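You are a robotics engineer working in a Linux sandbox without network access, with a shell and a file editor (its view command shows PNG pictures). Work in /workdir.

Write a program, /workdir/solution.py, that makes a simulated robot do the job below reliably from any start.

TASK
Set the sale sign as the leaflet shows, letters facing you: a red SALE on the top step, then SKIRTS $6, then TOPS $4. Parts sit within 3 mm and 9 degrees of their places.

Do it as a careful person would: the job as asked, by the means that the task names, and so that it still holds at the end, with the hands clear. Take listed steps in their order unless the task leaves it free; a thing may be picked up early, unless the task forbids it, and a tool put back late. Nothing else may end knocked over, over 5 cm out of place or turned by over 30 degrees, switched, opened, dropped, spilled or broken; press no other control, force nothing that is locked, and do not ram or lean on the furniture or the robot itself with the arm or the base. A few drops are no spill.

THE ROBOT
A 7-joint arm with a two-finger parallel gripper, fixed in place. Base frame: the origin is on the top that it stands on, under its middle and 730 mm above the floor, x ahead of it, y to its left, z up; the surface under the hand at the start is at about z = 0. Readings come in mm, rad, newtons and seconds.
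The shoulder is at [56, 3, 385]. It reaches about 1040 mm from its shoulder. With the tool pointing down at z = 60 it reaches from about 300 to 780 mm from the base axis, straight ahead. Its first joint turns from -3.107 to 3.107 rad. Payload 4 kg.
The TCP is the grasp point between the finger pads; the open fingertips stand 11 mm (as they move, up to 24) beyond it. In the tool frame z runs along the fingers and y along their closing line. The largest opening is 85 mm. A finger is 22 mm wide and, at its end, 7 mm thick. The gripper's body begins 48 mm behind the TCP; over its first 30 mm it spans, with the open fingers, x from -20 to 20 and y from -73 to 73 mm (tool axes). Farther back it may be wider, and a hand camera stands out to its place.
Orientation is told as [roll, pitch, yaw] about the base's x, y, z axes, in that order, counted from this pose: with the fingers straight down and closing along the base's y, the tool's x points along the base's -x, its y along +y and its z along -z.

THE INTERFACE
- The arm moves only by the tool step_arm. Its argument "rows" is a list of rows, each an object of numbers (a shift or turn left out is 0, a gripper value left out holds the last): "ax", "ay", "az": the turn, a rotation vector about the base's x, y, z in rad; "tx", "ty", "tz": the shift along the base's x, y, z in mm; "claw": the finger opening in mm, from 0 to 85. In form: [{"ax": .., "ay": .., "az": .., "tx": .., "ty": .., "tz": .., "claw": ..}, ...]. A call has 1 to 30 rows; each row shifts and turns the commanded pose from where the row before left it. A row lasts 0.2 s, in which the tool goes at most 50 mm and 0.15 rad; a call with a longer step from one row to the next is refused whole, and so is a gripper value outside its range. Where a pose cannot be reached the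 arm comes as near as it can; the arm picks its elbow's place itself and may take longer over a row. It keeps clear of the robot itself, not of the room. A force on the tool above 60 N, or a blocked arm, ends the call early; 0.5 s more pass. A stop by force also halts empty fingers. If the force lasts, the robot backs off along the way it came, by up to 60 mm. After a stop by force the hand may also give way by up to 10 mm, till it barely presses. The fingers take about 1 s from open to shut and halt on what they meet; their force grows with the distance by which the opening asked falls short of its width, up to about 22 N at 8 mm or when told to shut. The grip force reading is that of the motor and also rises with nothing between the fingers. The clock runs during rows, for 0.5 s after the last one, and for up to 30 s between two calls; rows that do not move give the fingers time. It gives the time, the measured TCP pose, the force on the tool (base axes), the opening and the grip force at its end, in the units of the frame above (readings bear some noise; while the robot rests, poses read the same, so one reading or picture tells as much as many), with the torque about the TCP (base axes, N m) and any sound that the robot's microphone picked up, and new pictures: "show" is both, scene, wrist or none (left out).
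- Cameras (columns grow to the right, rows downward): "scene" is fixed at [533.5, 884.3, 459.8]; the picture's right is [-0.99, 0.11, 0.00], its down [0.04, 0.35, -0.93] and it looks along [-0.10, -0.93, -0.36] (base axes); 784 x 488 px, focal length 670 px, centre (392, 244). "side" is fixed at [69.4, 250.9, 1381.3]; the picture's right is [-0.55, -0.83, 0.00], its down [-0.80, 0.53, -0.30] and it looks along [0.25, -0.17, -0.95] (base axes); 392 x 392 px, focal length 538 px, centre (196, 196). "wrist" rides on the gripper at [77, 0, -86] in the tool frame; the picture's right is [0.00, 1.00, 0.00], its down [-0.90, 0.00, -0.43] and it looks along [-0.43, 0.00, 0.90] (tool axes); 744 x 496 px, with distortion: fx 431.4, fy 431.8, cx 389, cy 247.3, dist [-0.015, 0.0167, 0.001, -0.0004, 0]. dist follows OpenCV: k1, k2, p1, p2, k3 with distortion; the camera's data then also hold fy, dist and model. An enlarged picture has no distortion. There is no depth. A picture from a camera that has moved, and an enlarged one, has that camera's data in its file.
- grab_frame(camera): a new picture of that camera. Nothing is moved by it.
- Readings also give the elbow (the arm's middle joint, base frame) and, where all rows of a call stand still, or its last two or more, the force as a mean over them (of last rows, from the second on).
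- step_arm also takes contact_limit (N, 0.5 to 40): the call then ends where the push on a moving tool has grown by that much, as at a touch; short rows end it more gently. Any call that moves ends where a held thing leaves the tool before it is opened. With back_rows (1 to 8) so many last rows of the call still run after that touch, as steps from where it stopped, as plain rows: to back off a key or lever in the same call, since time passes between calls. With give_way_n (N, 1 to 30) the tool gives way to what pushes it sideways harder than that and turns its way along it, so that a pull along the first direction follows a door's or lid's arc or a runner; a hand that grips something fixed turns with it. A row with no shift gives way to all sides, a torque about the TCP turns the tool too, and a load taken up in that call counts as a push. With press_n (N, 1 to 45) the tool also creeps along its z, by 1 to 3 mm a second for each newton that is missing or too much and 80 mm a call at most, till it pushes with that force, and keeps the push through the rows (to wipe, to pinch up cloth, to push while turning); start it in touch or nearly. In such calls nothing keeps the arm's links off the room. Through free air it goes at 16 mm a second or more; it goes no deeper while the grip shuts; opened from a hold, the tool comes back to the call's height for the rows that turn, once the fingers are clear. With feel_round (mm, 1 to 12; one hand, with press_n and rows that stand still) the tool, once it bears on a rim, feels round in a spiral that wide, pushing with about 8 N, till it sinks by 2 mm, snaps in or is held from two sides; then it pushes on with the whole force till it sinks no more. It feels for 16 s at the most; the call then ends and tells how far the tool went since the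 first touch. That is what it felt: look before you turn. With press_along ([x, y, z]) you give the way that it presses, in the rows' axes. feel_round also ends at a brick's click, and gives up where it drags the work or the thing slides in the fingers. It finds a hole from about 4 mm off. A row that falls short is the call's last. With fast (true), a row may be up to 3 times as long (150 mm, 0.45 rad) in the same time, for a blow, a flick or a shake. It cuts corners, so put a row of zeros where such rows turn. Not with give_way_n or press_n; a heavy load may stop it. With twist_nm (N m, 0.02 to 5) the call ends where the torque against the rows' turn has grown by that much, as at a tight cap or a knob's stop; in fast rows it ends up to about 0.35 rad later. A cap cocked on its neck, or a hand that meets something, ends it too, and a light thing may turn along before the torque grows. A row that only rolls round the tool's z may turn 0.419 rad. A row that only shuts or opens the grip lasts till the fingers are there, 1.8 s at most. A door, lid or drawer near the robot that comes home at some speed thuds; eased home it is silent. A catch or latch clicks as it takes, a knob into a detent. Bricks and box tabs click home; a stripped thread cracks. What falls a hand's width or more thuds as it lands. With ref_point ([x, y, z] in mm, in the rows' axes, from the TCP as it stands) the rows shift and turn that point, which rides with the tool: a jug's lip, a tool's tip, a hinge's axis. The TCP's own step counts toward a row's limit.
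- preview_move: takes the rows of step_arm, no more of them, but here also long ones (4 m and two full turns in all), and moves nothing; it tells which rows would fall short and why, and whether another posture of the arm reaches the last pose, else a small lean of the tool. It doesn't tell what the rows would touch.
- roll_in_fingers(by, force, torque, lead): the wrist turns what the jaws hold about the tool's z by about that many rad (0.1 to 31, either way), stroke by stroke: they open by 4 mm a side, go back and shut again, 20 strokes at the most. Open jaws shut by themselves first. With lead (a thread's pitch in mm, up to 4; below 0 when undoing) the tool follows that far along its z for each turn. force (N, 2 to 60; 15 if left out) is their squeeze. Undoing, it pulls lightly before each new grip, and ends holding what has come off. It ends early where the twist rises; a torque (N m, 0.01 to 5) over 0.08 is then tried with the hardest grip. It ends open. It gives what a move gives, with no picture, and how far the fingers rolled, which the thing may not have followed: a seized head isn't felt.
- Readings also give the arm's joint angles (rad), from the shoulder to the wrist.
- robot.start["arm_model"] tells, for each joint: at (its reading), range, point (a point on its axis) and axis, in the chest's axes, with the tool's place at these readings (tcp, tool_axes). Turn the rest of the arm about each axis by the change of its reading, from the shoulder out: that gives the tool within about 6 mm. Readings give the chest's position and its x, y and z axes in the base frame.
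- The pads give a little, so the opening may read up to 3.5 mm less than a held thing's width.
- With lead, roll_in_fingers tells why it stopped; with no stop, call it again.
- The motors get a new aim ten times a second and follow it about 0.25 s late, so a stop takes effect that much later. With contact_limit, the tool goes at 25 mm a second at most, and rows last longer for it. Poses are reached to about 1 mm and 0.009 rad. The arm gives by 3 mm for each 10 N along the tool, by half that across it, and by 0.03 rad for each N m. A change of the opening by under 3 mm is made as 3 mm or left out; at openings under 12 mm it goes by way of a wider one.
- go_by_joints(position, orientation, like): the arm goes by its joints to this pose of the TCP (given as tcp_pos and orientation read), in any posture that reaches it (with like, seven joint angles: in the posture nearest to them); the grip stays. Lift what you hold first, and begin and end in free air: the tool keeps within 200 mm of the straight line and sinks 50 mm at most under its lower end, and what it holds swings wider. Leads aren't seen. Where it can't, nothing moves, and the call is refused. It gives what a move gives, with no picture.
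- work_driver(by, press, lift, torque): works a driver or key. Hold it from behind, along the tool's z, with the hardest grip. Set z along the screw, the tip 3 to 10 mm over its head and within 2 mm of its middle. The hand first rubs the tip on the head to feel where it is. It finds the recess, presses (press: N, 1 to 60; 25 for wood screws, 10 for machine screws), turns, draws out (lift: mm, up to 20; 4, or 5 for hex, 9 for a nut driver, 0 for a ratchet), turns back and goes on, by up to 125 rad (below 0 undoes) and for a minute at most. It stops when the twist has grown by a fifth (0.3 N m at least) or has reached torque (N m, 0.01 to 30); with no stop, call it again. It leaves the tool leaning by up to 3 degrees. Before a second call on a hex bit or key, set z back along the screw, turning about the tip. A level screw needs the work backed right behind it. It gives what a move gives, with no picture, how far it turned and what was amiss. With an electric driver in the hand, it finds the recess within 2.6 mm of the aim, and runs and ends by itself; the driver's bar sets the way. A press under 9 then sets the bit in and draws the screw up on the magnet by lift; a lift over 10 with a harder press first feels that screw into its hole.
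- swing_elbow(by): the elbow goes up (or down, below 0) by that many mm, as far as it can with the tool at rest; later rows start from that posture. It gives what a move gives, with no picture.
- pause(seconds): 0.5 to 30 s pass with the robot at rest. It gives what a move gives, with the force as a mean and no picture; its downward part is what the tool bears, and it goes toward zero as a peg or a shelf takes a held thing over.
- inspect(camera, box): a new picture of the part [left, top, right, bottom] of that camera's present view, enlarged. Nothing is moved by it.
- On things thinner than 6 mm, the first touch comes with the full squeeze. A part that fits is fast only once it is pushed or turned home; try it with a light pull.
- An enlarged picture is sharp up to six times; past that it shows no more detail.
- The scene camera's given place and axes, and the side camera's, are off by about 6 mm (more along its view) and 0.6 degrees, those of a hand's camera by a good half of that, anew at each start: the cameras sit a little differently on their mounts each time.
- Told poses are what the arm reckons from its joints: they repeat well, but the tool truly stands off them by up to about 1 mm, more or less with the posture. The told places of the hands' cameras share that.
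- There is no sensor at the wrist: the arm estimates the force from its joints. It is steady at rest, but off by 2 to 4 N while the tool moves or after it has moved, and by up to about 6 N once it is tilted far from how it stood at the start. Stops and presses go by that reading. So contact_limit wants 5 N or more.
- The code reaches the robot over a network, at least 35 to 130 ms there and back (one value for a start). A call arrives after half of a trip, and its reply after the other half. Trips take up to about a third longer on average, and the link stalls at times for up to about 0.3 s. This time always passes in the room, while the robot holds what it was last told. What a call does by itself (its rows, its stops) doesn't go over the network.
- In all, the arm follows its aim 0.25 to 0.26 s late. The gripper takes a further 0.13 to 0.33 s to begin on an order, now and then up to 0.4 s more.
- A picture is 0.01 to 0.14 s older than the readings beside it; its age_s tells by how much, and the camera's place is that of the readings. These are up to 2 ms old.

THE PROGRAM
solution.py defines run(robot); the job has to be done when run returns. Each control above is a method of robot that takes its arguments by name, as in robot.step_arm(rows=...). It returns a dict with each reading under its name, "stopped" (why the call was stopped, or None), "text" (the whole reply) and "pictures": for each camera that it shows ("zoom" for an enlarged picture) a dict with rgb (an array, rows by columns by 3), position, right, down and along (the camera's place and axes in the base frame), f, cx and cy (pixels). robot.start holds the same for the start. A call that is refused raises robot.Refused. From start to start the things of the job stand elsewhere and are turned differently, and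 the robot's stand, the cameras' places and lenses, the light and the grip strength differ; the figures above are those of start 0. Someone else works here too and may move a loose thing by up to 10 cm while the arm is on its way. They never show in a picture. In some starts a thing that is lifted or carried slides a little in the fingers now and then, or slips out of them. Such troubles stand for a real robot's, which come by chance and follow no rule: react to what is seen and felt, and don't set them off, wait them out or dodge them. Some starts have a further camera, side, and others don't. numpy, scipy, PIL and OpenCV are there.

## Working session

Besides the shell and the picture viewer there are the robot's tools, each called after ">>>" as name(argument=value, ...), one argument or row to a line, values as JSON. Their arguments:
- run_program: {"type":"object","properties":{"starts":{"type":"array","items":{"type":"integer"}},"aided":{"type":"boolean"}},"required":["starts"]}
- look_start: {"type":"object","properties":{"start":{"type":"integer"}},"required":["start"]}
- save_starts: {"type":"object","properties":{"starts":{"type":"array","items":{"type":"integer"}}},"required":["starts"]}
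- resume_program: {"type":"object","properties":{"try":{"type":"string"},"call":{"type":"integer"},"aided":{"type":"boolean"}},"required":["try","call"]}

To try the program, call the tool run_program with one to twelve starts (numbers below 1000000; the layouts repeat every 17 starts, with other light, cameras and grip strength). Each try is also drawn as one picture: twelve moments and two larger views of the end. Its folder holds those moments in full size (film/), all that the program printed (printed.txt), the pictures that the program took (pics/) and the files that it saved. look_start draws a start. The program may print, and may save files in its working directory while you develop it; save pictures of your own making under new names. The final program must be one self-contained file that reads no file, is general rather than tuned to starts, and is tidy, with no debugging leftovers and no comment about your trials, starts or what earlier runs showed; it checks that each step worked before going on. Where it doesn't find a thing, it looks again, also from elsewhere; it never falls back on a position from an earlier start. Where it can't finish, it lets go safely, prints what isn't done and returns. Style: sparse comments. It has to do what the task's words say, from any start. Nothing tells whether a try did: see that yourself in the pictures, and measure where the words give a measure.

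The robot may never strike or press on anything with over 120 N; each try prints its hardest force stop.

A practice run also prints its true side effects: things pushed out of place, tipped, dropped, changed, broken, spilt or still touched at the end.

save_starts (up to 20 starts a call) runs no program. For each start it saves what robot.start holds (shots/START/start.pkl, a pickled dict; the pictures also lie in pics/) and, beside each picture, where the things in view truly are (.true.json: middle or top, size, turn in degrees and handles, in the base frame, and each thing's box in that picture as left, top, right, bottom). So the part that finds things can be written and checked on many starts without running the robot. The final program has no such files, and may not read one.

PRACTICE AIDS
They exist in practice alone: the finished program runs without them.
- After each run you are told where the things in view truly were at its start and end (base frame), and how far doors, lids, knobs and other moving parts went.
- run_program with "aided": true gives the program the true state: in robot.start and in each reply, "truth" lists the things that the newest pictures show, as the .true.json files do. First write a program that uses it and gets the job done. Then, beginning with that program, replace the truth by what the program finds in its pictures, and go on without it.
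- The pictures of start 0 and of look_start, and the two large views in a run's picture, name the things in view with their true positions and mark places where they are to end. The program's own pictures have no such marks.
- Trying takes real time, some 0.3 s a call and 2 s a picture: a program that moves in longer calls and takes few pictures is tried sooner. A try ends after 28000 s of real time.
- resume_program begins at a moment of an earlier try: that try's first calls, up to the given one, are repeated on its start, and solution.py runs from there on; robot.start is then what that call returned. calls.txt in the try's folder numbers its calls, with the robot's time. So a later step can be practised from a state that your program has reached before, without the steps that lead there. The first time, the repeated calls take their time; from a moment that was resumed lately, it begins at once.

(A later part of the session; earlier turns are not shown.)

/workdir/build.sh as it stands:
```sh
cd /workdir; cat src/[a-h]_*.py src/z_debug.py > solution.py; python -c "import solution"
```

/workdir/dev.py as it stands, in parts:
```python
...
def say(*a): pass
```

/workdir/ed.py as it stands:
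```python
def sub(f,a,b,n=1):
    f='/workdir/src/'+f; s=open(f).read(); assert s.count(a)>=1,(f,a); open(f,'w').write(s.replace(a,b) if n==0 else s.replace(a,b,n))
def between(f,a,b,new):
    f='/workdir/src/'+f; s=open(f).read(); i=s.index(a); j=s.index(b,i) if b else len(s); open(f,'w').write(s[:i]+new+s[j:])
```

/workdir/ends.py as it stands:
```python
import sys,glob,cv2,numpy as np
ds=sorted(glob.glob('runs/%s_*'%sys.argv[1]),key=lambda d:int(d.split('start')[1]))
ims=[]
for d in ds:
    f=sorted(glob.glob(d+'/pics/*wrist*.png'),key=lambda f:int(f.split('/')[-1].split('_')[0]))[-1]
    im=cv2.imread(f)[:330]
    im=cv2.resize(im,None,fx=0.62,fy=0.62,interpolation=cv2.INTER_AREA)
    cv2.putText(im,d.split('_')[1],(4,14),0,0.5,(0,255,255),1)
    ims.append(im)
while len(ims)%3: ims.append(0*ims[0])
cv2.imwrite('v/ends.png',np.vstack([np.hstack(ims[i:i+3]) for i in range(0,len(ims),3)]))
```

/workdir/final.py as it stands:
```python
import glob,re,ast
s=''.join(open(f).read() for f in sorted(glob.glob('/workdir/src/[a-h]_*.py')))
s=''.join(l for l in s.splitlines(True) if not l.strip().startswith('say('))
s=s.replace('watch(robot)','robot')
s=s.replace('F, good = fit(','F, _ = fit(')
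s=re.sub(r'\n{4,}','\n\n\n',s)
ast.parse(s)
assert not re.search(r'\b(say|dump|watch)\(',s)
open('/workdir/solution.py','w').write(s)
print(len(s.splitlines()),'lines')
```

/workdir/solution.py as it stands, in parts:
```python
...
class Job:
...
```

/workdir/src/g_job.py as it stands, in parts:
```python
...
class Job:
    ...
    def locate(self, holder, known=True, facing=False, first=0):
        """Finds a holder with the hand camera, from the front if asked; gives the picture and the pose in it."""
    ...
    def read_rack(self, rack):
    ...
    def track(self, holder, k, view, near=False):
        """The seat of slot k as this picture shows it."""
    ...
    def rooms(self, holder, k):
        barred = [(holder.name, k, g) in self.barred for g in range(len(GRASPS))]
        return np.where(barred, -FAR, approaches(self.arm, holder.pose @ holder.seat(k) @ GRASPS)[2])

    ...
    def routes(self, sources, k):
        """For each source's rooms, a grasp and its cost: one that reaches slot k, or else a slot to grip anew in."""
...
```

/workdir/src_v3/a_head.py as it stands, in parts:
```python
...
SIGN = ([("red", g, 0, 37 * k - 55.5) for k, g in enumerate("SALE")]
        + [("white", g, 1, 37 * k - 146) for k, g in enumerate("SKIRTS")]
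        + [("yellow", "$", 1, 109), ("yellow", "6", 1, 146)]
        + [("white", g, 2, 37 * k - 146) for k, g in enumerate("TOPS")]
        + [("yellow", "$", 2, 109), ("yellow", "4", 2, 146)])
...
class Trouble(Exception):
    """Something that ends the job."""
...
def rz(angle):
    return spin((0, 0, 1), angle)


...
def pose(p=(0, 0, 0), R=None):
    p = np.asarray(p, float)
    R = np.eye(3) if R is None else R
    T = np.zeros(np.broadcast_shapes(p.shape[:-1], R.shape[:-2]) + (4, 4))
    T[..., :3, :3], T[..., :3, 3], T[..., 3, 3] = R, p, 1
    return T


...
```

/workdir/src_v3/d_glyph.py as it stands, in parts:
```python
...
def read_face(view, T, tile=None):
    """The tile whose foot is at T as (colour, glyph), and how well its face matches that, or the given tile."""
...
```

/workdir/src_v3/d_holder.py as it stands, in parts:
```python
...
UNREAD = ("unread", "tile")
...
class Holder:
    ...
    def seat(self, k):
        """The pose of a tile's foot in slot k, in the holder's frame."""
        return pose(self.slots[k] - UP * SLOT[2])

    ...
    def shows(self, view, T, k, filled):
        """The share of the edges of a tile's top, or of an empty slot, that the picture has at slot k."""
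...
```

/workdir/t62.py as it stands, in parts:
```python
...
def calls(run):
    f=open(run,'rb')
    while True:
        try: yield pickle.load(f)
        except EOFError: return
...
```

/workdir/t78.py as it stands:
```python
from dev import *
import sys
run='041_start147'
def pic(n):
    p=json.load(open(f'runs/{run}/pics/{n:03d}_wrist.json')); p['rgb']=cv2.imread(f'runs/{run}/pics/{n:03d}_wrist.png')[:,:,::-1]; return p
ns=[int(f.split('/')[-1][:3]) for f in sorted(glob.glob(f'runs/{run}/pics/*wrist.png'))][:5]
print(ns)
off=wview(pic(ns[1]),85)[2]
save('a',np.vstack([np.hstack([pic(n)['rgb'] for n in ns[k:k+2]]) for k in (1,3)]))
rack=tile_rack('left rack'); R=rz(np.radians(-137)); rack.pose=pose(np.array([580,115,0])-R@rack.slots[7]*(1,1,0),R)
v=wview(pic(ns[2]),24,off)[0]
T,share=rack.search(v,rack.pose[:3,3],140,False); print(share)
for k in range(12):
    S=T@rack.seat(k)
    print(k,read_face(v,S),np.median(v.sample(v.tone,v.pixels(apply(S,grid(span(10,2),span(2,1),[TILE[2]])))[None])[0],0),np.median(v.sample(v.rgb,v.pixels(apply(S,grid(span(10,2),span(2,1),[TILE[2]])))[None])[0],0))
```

```bash
cd /workdir && grep -n "def read_rack" -A20 src/g_job.py; grep -n "def take" -A12 src/g_job.py; grep -n "0.42" src/*.py; python ends.py 041; for s in 146 153 145 142; do echo == $s; python - <<E
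L=[l.split() for l in open('runs/041_start$s/calls.txt')]
print(''.join({'step_arm':'s','grab_frame':'F','go_by_joints':'j','preview_move':'|'}[l[3]]+('(%s)'%l[1][:-2] if l[3]=='preview_move' else '') for l in L))
E
done
```

```text
83:    def read_rack(self, rack):
84-        rack.tiles = [UNREAD] * len(rack.slots)
85-        for attempt in range(6):
86-            view, T = self.locate(rack, attempt > 0, True, attempt)
87-            for k in [k for k, tile in enumerate(rack.tiles) if tile == UNREAD]:
88-                tile, mark = read_face(view, T @ rack.seat(k))
89-                say("  read", k, tile, mark, rack.shows(view, T, k, True), rack.shows(view, T, k, False))
90-                if mark > 0.72:
91-                    rack.tiles[k] = tile
92-                elif rack.shows(view, T, k, False) > 0.3 + rack.shows(view, T, k, True):
93-                    rack.tiles[k] = None
94-            if UNREAD not in rack.tiles:
95-                return
96-            if all(tile in (None, UNREAD) for tile in rack.tiles):
97-                rack.pose, rack.tiles = rack.pose @ pose(R=rz(np.pi)), rack.tiles[::-1]
98-
99-    def track(self, holder, k, view, near=False):
100-        """The seat of slot k as this picture shows it."""
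101-        T, share = holder.settle(view, holder.pose, 0 if near else 4, 0.012)
102-        say("  track", holder.name, inv(holder.pose) @ T, share, near)
103-        if share < (0.35 if near else 0.5):
129:    def take(self, k):
130-        sources = [(rack, j) for rack in self.racks for j, tile in enumerate(rack.tiles) if tile == SIGN[k][:2]]
131-        if not sources:
132-            raise Trouble("there is no such tile in the racks")
133-        (cost, g), (rack, j) = min(zip(self.routes([self.rooms(*slot) for slot in sources], k), sources), key=lambda r: r[0])
134-        if cost > FAR / 2:
135-            raise Trouble("the tile is out of reach")
136-        say("TAKE", rack.tiles[j], rack.name, j, "for", k, STYLES[g], cost)
137-        self.pick(rack, j, g)
138-
139-    def bring(self, k):
140-        """Stands the held tile in slot k or, if this grasp does not reach that, in a rack on the way."""
141-        there = self.rooms(self.block, k)
src/d_glyph.py:35:    return "red" if red > 0.55 else "yellow" if yellow > 0.42 else "white"
src/f_stray.py:61:        maps.append({"red": red > 0.55, "yellow": (yellow - red > 0.33) & (yellow > 0.42),
== 146
sFsjjFjjjFjjjFjjjjjFjjj|(97)jj|(107)j|(108)jj|(115)FsssFssjj|(129)Fssssjj|(147)FsssFssjj|(160)Fssssj|(173)FsssFssjj|(186)Fssssj|(198)FsssFssjj|(211)Fssssj|(222)FsssFssj|(232)Fssssj|(244)FsssFssjj|(255)Fssssjj|(269)FsssFssjj|(281)Fssssj|(293)FsssFssj|(304)Fssssj|(316)FsssFssj|(328)Fssssj|(340)FsssFssj|(352)Fssssj|(366)FsssFssj|(378)Fssssj|(391)FsssFssj|(403)Fssssjj|(418)FsssFssjj|(434)Fssssjjjj|(458)FsssFssjj|(471)Fssssj|(484)FsssFssjj|(498)Fssssjj|(515)FsssFssjj|(530)Fssssjjj|(554)FsssFssj|(564)Fssssjj|(581)FsssFssjjjFjjFjFjjFjjjjjFjjjjjjFjjFjFjjFj|(720)ssssssjj|(742)sssssjjFjjFjFjFjj|(787)ssssssjjjFjjFjjFjFjFjFjFjj|(863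)ssssssjjjj|(893)sssssjjFjjFjFjFj|(934)ssssFssjjjFjjFjjFjFjFjFjFjj|(1006)ssssFssjj|(1030)FssssjF
== 153
sFsjjFjFjFjj|(28)jj|(39)jj|(45)FsssFssjj|(58)Fssssjj|(74)FsssFssjj|(87)Fssssj|(99)FsssFssjj|(111)Fssssj|(122)FsssFssj|(132)Fssssj|(144)FsssFssj|(153)Fssssj|(165)FsssFssjj|(177)Fssssjj|(191)FsssFssjj|(203)Fssssj|(215)FsssFssj|(225)Fssssj|(237)FsssFssjjjFjFjjjFjjFjjFjjFjFjFjFjj|(318)ssssFssj|(334)Fssssj|(347)FsssFssj|(358)Fssssjj|(374)FsssFssjj|(387)Fssssjj|(401)FsssFssj|(413)Fssssssjj|(430)FsssFssjj|(445)Fssssjjjj|(467)FsssFssj|(479)Fssssj|(492)FsssFssj|(505)Fssssjj|(522)FsssFssjj|(536)Fssssjjj|(560)FsssFssj|(570)Fssssjj|(587)FsssFssjj|(603)FssjFjFjjFjjFjjFjFjFjFjjFjj|(669)ssssFssjj|(690)Fssssjj|(707)FsssFssjj|(720)FssssjF
== 145
sFsjFjjjjFjjjjFjj|(50)FsssFssjj|(64)Fssssjj|(77)FsssFssjj|(90)Fssssjj|(104)FsssFssj|(116)Fssssj|(128)FsssFssj|(139)Fssssjj|(152)FsssFssjj|(164)Fssssj|(176)FsssFssj|(186)Fssssj|(198)FsssFssj|(209)Fssssj|(222)FsssFssj|(233)Fssssj|(245)FsssFssj|(256)Fssssj|(268)FsssFssjFjjjFjjFjjFjjFjFjjFjFj|(335)ssssssjjjFjjFjjjjFjjFjjFjFjjFjjFj|(418)ssssFssjj|(436)Fssssssj|(452)FsssFssjj|(466)Fssssj|(479)FsssFssj|(492)Fssssj|(505)FsssFssjj|(520)Fssssjj|(538)FsssFssjj|(551)Fssssj|(565)FsssFssjj|(578)Fssssj|(588)Fssssjj|(604)FsssFssjj|(617)Fssssj|(632)FsssFssj|(642)Fssssssj|(658)FsssFssj|(669)FssssjjFjF
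== 142
sFsjjjjjFjjjjjFjjjjFjj|(60)FsssFssjj|(73)Fssssjj|(86)FsssFssjj|(99)Fssssjj|(112)FsssFssjj|(125)Fssssjj|(137)FsssFssj|(147)Fssssjj|(161)FsssFssjj|(173)Fssssj|(184)FsssFssjjFjFjFjFjjFjjFjjFjFjFj|(256)ssssFssj|(270)Fssssssjjj|(294)FsssFssj|(305)Fssssjj|(319)FsssFssjj|(333)Fssssj|(345)FsssFssj|(356)Fssssssj|(372)FsssFssj|(383)Fssssj|(397)FsssFssjj|(412)Fssssj|(426)FsssFssj|(438)Fssssj|(450)FsssFssjj|(465)Fssssjj|(482)FsssFssjj|(496)Fssssj|(510)FsssFssjj|(522)Fssssjj|(538)FsssFssjj|(551)Fssssj|(565)FsssFssj|(575)Fssssjj|(592)FsssFssjjjj|(619)FssssjjjjF
```

View /workdir/runs/041_start146/film.png

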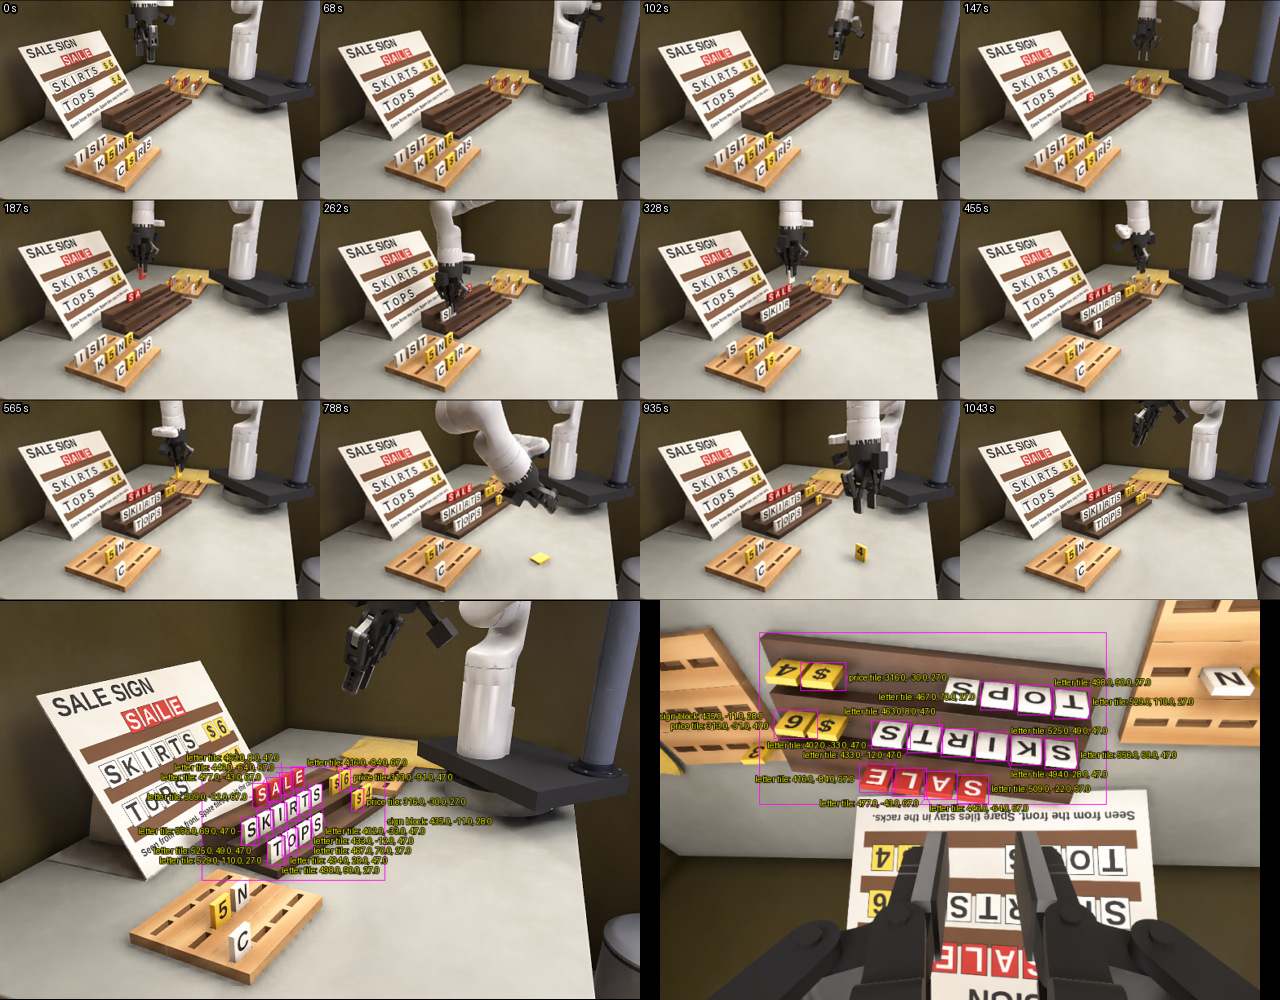

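```bash
cd /workdir && python - <<'E'
from ed import *
sub('d_glyph.py','yellow > 0.42','yellow > 0.22')
between('g_job.py','    def read_rack(','    def track(','''    def read_rack(self, rack, first=0):
        """Reads what stands in each slot, from as many places as that takes."""
        unsure = set(range(len(rack.slots)))
        for attempt in range(first, first + 6):
            view, T = self.locate(rack, attempt > 0, True, attempt)
            for k in sorted(unsure):
                tile, mark = read_face(view, T @ rack.seat(k))
                say("  read", k, tile, mark, rack.shows(view, T, k, True), rack.shows(view, T, k, False))
                if mark > 0.72 or rack.shows(view, T, k, False) > 0.3 + rack.shows(view, T, k, True):
                    rack.tiles[k] = tile if mark > 0.72 else None
                    unsure.remove(k)
            if not unsure:
                return
            if all(tile in (None, UNREAD) for tile in rack.tiles):
                rack.pose, rack.tiles = rack.pose @ pose(R=rz(np.pi)), rack.tiles[::-1]
                unsure = set(range(len(rack.slots)))

''')
between('g_job.py','    def take(','        (cost, g), (rack, j)','''    def sources(self, k):
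        """The rack slots with the tile for slot k. While there is none, the racks are read again from elsewhere."""
        for attempt in range(4):
            for rack in self.racks if attempt else ():
                self.read_rack(rack, 2 * attempt)
            found = [(rack, j) for rack in self.racks for j, tile in enumerate(rack.tiles) if tile == SIGN[k][:2]]
            if found:
                return found
        raise Trouble("there is no such tile in the racks")

    def take(self, k):
        sources = self.sources(k)
''')
sub('g_job.py','''        (cost, g), (rack, j) = min(zip(self.routes([self.rooms(*slot) for slot in sources], k), sources), key=lambda r: r[0])
''','''        routes = self.routes([self.rooms(*slot) for slot in sources], k)
        (cost, g), (rack, j) = min(zip(routes, sources), key=lambda route: route[0])
''')
sub('f_stray.py','''        maps.append({"red": red > 0.55, "yellow": (yellow - red > 0.33) & (yellow > 0.42),
''','''        glare = view.rgb[..., 1] > 240
        maps.append({"red": red > 0.55, "yellow": (yellow - red > 0.33) & (yellow > 0.42) | glare & (yellow > 0.22),
''')
E
grep -n "colour_of" src/*.py; python final.py; python -c "import solution"; python t78.py | head -4
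```

```text
src/d_glyph.py:33:def colour_of(view, points):
src/d_glyph.py:40:    colour = tile[0] if tile else colour_of(view, apply(T, grid(span(10, 2), span(2, 1), [TILE[2]])))
1509 lines
[0, 2, 6, 16, 22]
0.927536231884058
0 (('white', 'C'), np.float32(0.9531595)) [ 0.06 -0.01 -0.05] [254.84 245.34 240.68]
1 (('yellow', '$'), np.float32(0.94930255)) [ 0.06 -0.01  0.33] [254.86 245.69 162.09]
```

View /workdir/v/ends.png

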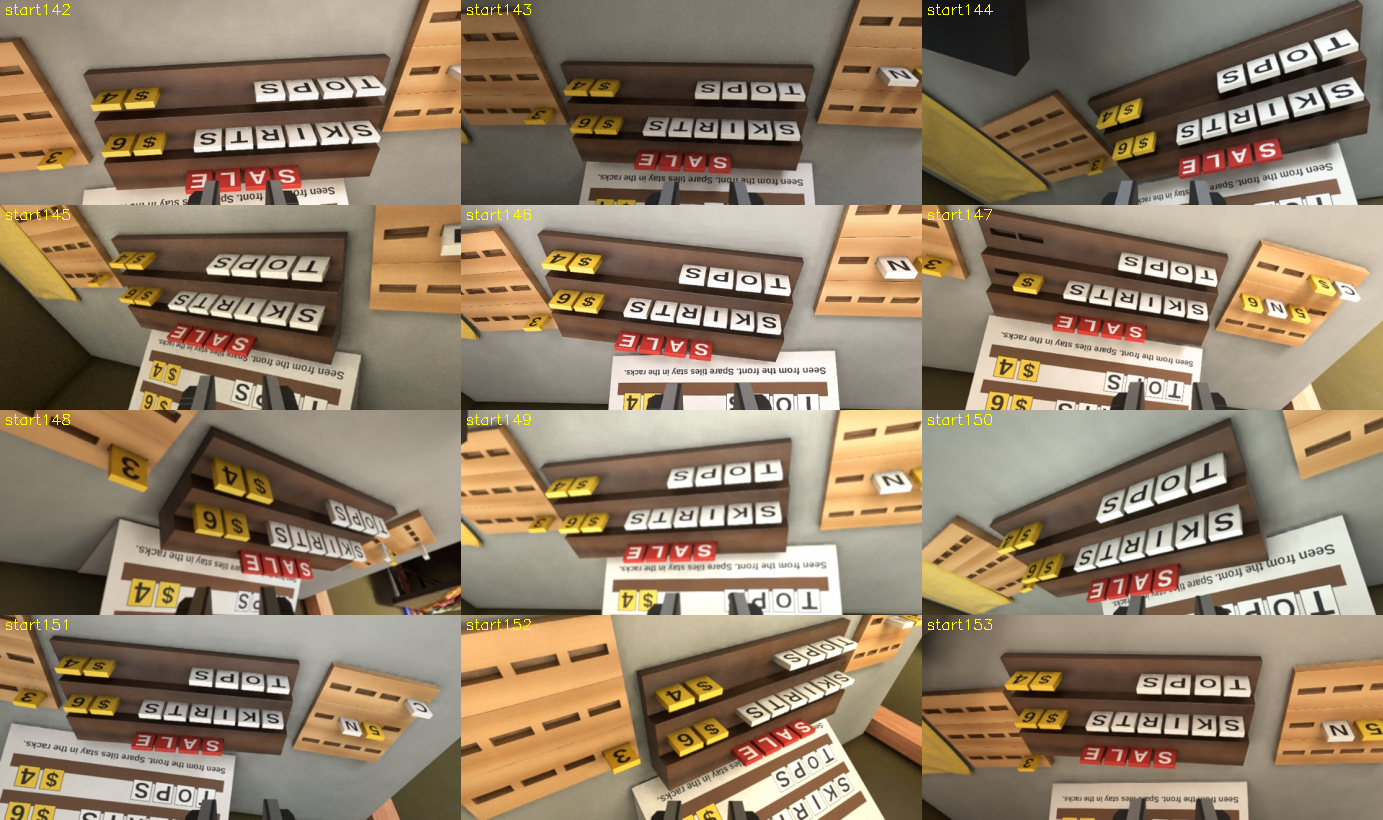

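```bash
cd /workdir && sh build.sh && cat >> solution.py <<'E'


plain_read = Job.read_rack
def spoilt_read(self, rack, first=0):
    plain_read(self, rack, first)
    if first == 0:
        rack.tiles = [("white", "4") if t == ("yellow", "4") else t for t in rack.tiles]
Job.read_rack = spoilt_read
E
```

```text
(no output)
```

>>> run_program(
  starts=[147,120],
  aided=true,
)

```text
start 147: the program ran to its end; ended at 595 s after 330 calls; force stops 0; side effects: none; picture: runs/042_start147/film.png
truly, at the start (base frame, mm): sign block middle [431.0, -66.0, 28.0], turned -133.0 degrees; letter tile middle [158.0, -202.0, 27.0], turned -137.0 degrees; letter tile middle [197.0, -244.0, 27.0], turned -137.0 degrees; letter tile middle [166.0, -273.0, 27.0], turned -137.0 degrees; letter tile middle [237.0, -287.0, 27.0], turned -137.0 degrees; letter tile middle [682.0, 132.0, 27.0], turned -137.0 degrees; letter tile middle [673.0, 204.0, 27.0], turned -137.0 degrees; letter tile middle [713.0, 162.0, 27.0], turned -137.0 degrees; letter tile middle [571.0, 187.0, 27.0], turned -137.0 degrees; letter tile middle [95.0, -260.0, 27.0], turned -137.0 degrees; letter tile middle [540.0, 157.0, 27.0], turned -137.0 degrees; price tile middle [229.0, -215.0, 27.0], turned -137.0 degrees; price tile middle [580.0, 115.0, 27.0], turned -137.0 degrees; letter tile middle [651.0, 103.0, 27.0], turned -137.0 degrees; letter tile middle [190.0, -172.0, 27.0], turned -137.0 degrees; letter tile middle [205.0, -316.0, 27.0], turned -137.0 degrees
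truly, at the end (base frame, mm): sign block middle [431.0, -66.0, 28.0], turned -133.0 degrees; letter tile middle [506.0, -61.0, 67.0], turned -133.0 degrees; letter tile middle [481.0, -87.0, 67.0], turned -133.0 degrees; letter tile middle [455.0, -115.0, 67.0], turned -133.0 degrees; letter tile middle [429.0, -141.0, 67.0], turned -133.0 degrees; letter tile middle [404.0, -95.0, 47.0], turned -133.0 degrees; letter tile middle [505.0, 13.0, 47.0], turned -133.0 degrees; letter tile middle [481.0, -14.0, 47.0], turned -133.0 degrees; letter tile middle [455.0, -42.0, 47.0], turned -133.0 degrees; letter tile middle [495.0, 74.0, 27.0], turned -133.0 degrees; letter tile middle [531.0, 39.0, 47.0], turned -133.0 degrees; price tile middle [320.0, -112.0, 27.0], turned -133.0 degrees; price tile middle [331.0, -173.0, 47.0], turned -133.0 degrees; letter tile middle [430.0, -68.0, 47.0], turned -134.0 degrees; letter tile middle [470.0, 47.0, 27.0], turned -133.0 degrees; letter tile middle [444.0, 20.0, 27.0], turned -133.0 degrees

start 120: the program ran to its end; ended at 730 s after 369 calls; force stops 0; side effects: none; picture: runs/042_start120/film.png
truly, at the start (base frame, mm): sign block middle [452.0, 55.0, 28.0], turned 132.0 degrees; letter tile middle [208.0, -184.0, 27.0], turned -135.0 degrees; letter tile middle [249.0, -225.0, 27.0], turned -135.0 degrees; letter tile middle [218.0, -256.0, 27.0], turned -135.0 degrees; letter tile middle [290.0, -266.0, 27.0], turned -135.0 degrees; letter tile middle [723.0, 168.0, 27.0], turned -138.0 degrees; letter tile middle [716.0, 240.0, 27.0], turned -138.0 degrees; letter tile middle [755.0, 197.0, 27.0], turned -138.0 degrees; letter tile middle [613.0, 224.0, 27.0], turned -138.0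 degrees; letter tile middle [147.0, -245.0, 27.0], turned -135.0 degrees; letter tile middle [582.0, 195.0, 27.0], turned -138.0 degrees; price tile middle [279.0, -195.0, 27.0], turned -135.0 degrees; price tile middle [621.0, 153.0, 27.0], turned -138.0 degrees; letter tile middle [692.0, 139.0, 27.0], turned -138.0 degrees; letter tile middle [238.0, -154.0, 27.0], turned -135.0 degrees; letter tile middle [259.0, -297.0, 27.0], turned -135.0 degrees
truly, at the end (base frame, mm): sign block middle [452.0, 55.0, 28.0], turned 132.0 degrees; letter tile middle [451.0, -20.0, 67.0], turned 132.0 degrees; letter tile middle [427.0, 8.0, 67.0], turned 132.0 degrees; letter tile middle [402.0, 36.0, 67.0], turned 132.0 degrees; letter tile middle [377.0, 63.0, 67.0], turned 132.0 degrees; letter tile middle [426.0, 84.0, 47.0], turned 132.0 degrees; letter tile middle [524.0, -26.0, 47.0], turned 132.0 degrees; letter tile middle [499.0, 1.0, 47.0], turned 132.0 degrees; letter tile middle [474.0, 29.0, 47.0], turned 132.0 degrees; letter tile middle [587.0, -20.0, 27.0], turned 132.0 degrees; letter tile middle [549.0, -53.0, 47.0], turned 132.0 degrees; price tile middle [416.0, 169.0, 27.0], turned 132.0 degrees; price tile middle [353.0, 163.0, 47.0], turned 132.0 degrees; letter tile middle [450.0, 56.0, 47.0], turned 132.0 degrees; letter tile middle [561.0, 7.0, 27.0], turned 132.0 degrees; letter tile middle [536.0, 35.0, 27.0], turned 132.0 degrees
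```

```bash
cd /workdir && for s in 147 120; do echo == $s; grep -n "read\|locate\|proof\|SETBACK\|SLIDE" runs/042_start$s/log.txt | awk -F: '$1>60' | cut -d: -f2- | head -45; done; python final.py && python -c "import solution" && cp solution.py fallback_4.py && rm -rf src_v4 && cp -r src src_v4
```

```text
== 147
302 512s locate left rack [0.93 -0.30 0.08 | -0.1 0.0 -0.0] 0.99
302 512s   read 0 ('white', 'C') 0.96 0.67 0.42
302 512s   read 1 ('yellow', 'L') 0.32 0.00 1.00
302 512s   read 2 ('yellow', 'L') 0.33 0.33 1.00
302 512s   read 3 ('yellow', 'L') 0.18 0.50 1.00
302 512s   read 4 ('yellow', 'L') 0.01 0.25 1.00
302 512s   read 5 ('yellow', '5') 0.96 0.92 0.50
302 512s   read 6 ('white', 'N') 0.94 0.67 0.25
302 512s   read 7 ('yellow', 'L') 0.20 0.17 1.00
302 512s   read 8 ('white', 'T') 0.17 0.17 1.00
302 512s   read 9 ('white', 'T') 0.12 0.08 1.00
302 512s   read 10 ('white', 'T') 0.18 0.25 1.00
302 512s   read 11 ('white', 'L') 0.14 0.33 1.00
309 553s locate right rack [-0.21 1.05 0.57 | 0.2 0.1 0.0] 0.99
309 553s   read 0 ('yellow', 'L') 0.23 0.00 1.00
309 553s   read 1 ('yellow', 'L') 0.21 0.00 1.00
309 553s   read 2 ('yellow', '4') 0.96 1.00 0.92
309 553s   read 3 ('yellow', '4') 0.21 0.00 1.00
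309 553s   read 4 ('yellow', 'E') 0.06 0.00 1.00
309 553s   read 5 ('yellow', 'E') 0.11 0.08 1.00
309 553s   read 6 ('yellow', 'L') 0.11 0.25 1.00
309 553s   read 7 ('yellow', 'S') 0.09 0.25 1.00
309 553s   read 8 ('yellow', '3') 0.97 1.00 0.75
309 553s   read 9 ('white', 'T') 0.02 0.33 1.00
309 553s   read 10 ('white', 'L') 0.08 0.33 1.00
309 553s   read 11 ('white', 'L') 0.12 0.33 1.00
330 595s locate block [1.00 -0.13 -0.21 | -0.1 0.2 0.1] 0.97
330 595s   proof 0.95 0.98 0.96 0.94 0.97 0.96 0.94 0.95 0.95 0.96 0.92 0.94 0.96 0.96 0.94 0.96 0.93 0.97
== 120
180 354s   SLIDE 2.75
254 479s   SLIDE 3.00
339 654s locate left rack [0.01 0.78 0.41 | 0.2 -0.0 0.0] 0.99
339 654s   read 0 ('white', 'C') 0.96 1.00 0.58
339 654s   read 1 ('yellow', 'L') 0.30 0.33 1.00
339 654s   read 2 ('yellow', 'L') 0.27 0.33 1.00
339 654s   read 3 ('yellow', 'L') 0.27 0.33 1.00
339 654s   read 4 ('yellow', 'L') 0.15 0.58 1.00
339 654s   read 5 ('yellow', '5') 0.95 1.00 0.75
339 654s   read 6 ('white', 'N') 0.95 1.00 0.42
339 654s   read 7 ('yellow', 'L') 0.14 0.08 1.00
339 654s   read 8 ('white', 'T') 0.17 0.00 1.00
339 654s   read 9 ('white', 'T') 0.16 0.33 1.00
339 654s   read 10 ('white', 'T') 0.20 0.33 1.00
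339 654s   read 11 ('white', 'T') 0.20 0.00 1.00
345 681s locate right rack [0.61 0.63 0.67 | 0.2 -0.0 -0.1] 0.99
345 681s   read 0 ('white', 'I') 0.22 0.17 1.00
345 681s   read 1 ('yellow', 'L') 0.18 0.08 1.00
345 681s   read 2 ('yellow', '4') 0.96 1.00 0.83
345 681s   read 3 ('yellow', 'L') 0.17 0.17 1.00
345 681s   read 4 ('white', 'L') 0.12 0.17 1.00
345 681s   read 5 ('yellow', 'I') 0.19 0.42 1.00
345 681s   read 6 ('yellow', 'E') 0.16 0.00 1.00
345 681s   read 7 ('yellow', 'T') 0.07 0.08 1.00
345 681s   read 8 ('yellow', '3') 0.96 1.00 0.92
345 681s   read 9 ('white', '4') 0.18 0.00 1.00
345 681s   read 10 ('white', '4') 0.22 0.00 1.00
345 681s   read 11 ('white', 'L') 0.16 0.00 1.00
368 730s locate block [1.43 2.08 -0.16 | 0.0 -0.0 -0.2] 0.97
368 730s   proof 0.95 0.97 0.95 0.94 0.95 0.95 0.94 0.96 0.97 0.94 0.95 0.94 0.97 0.94 0.96 0.95 0.94 0.97
1509 lines
```

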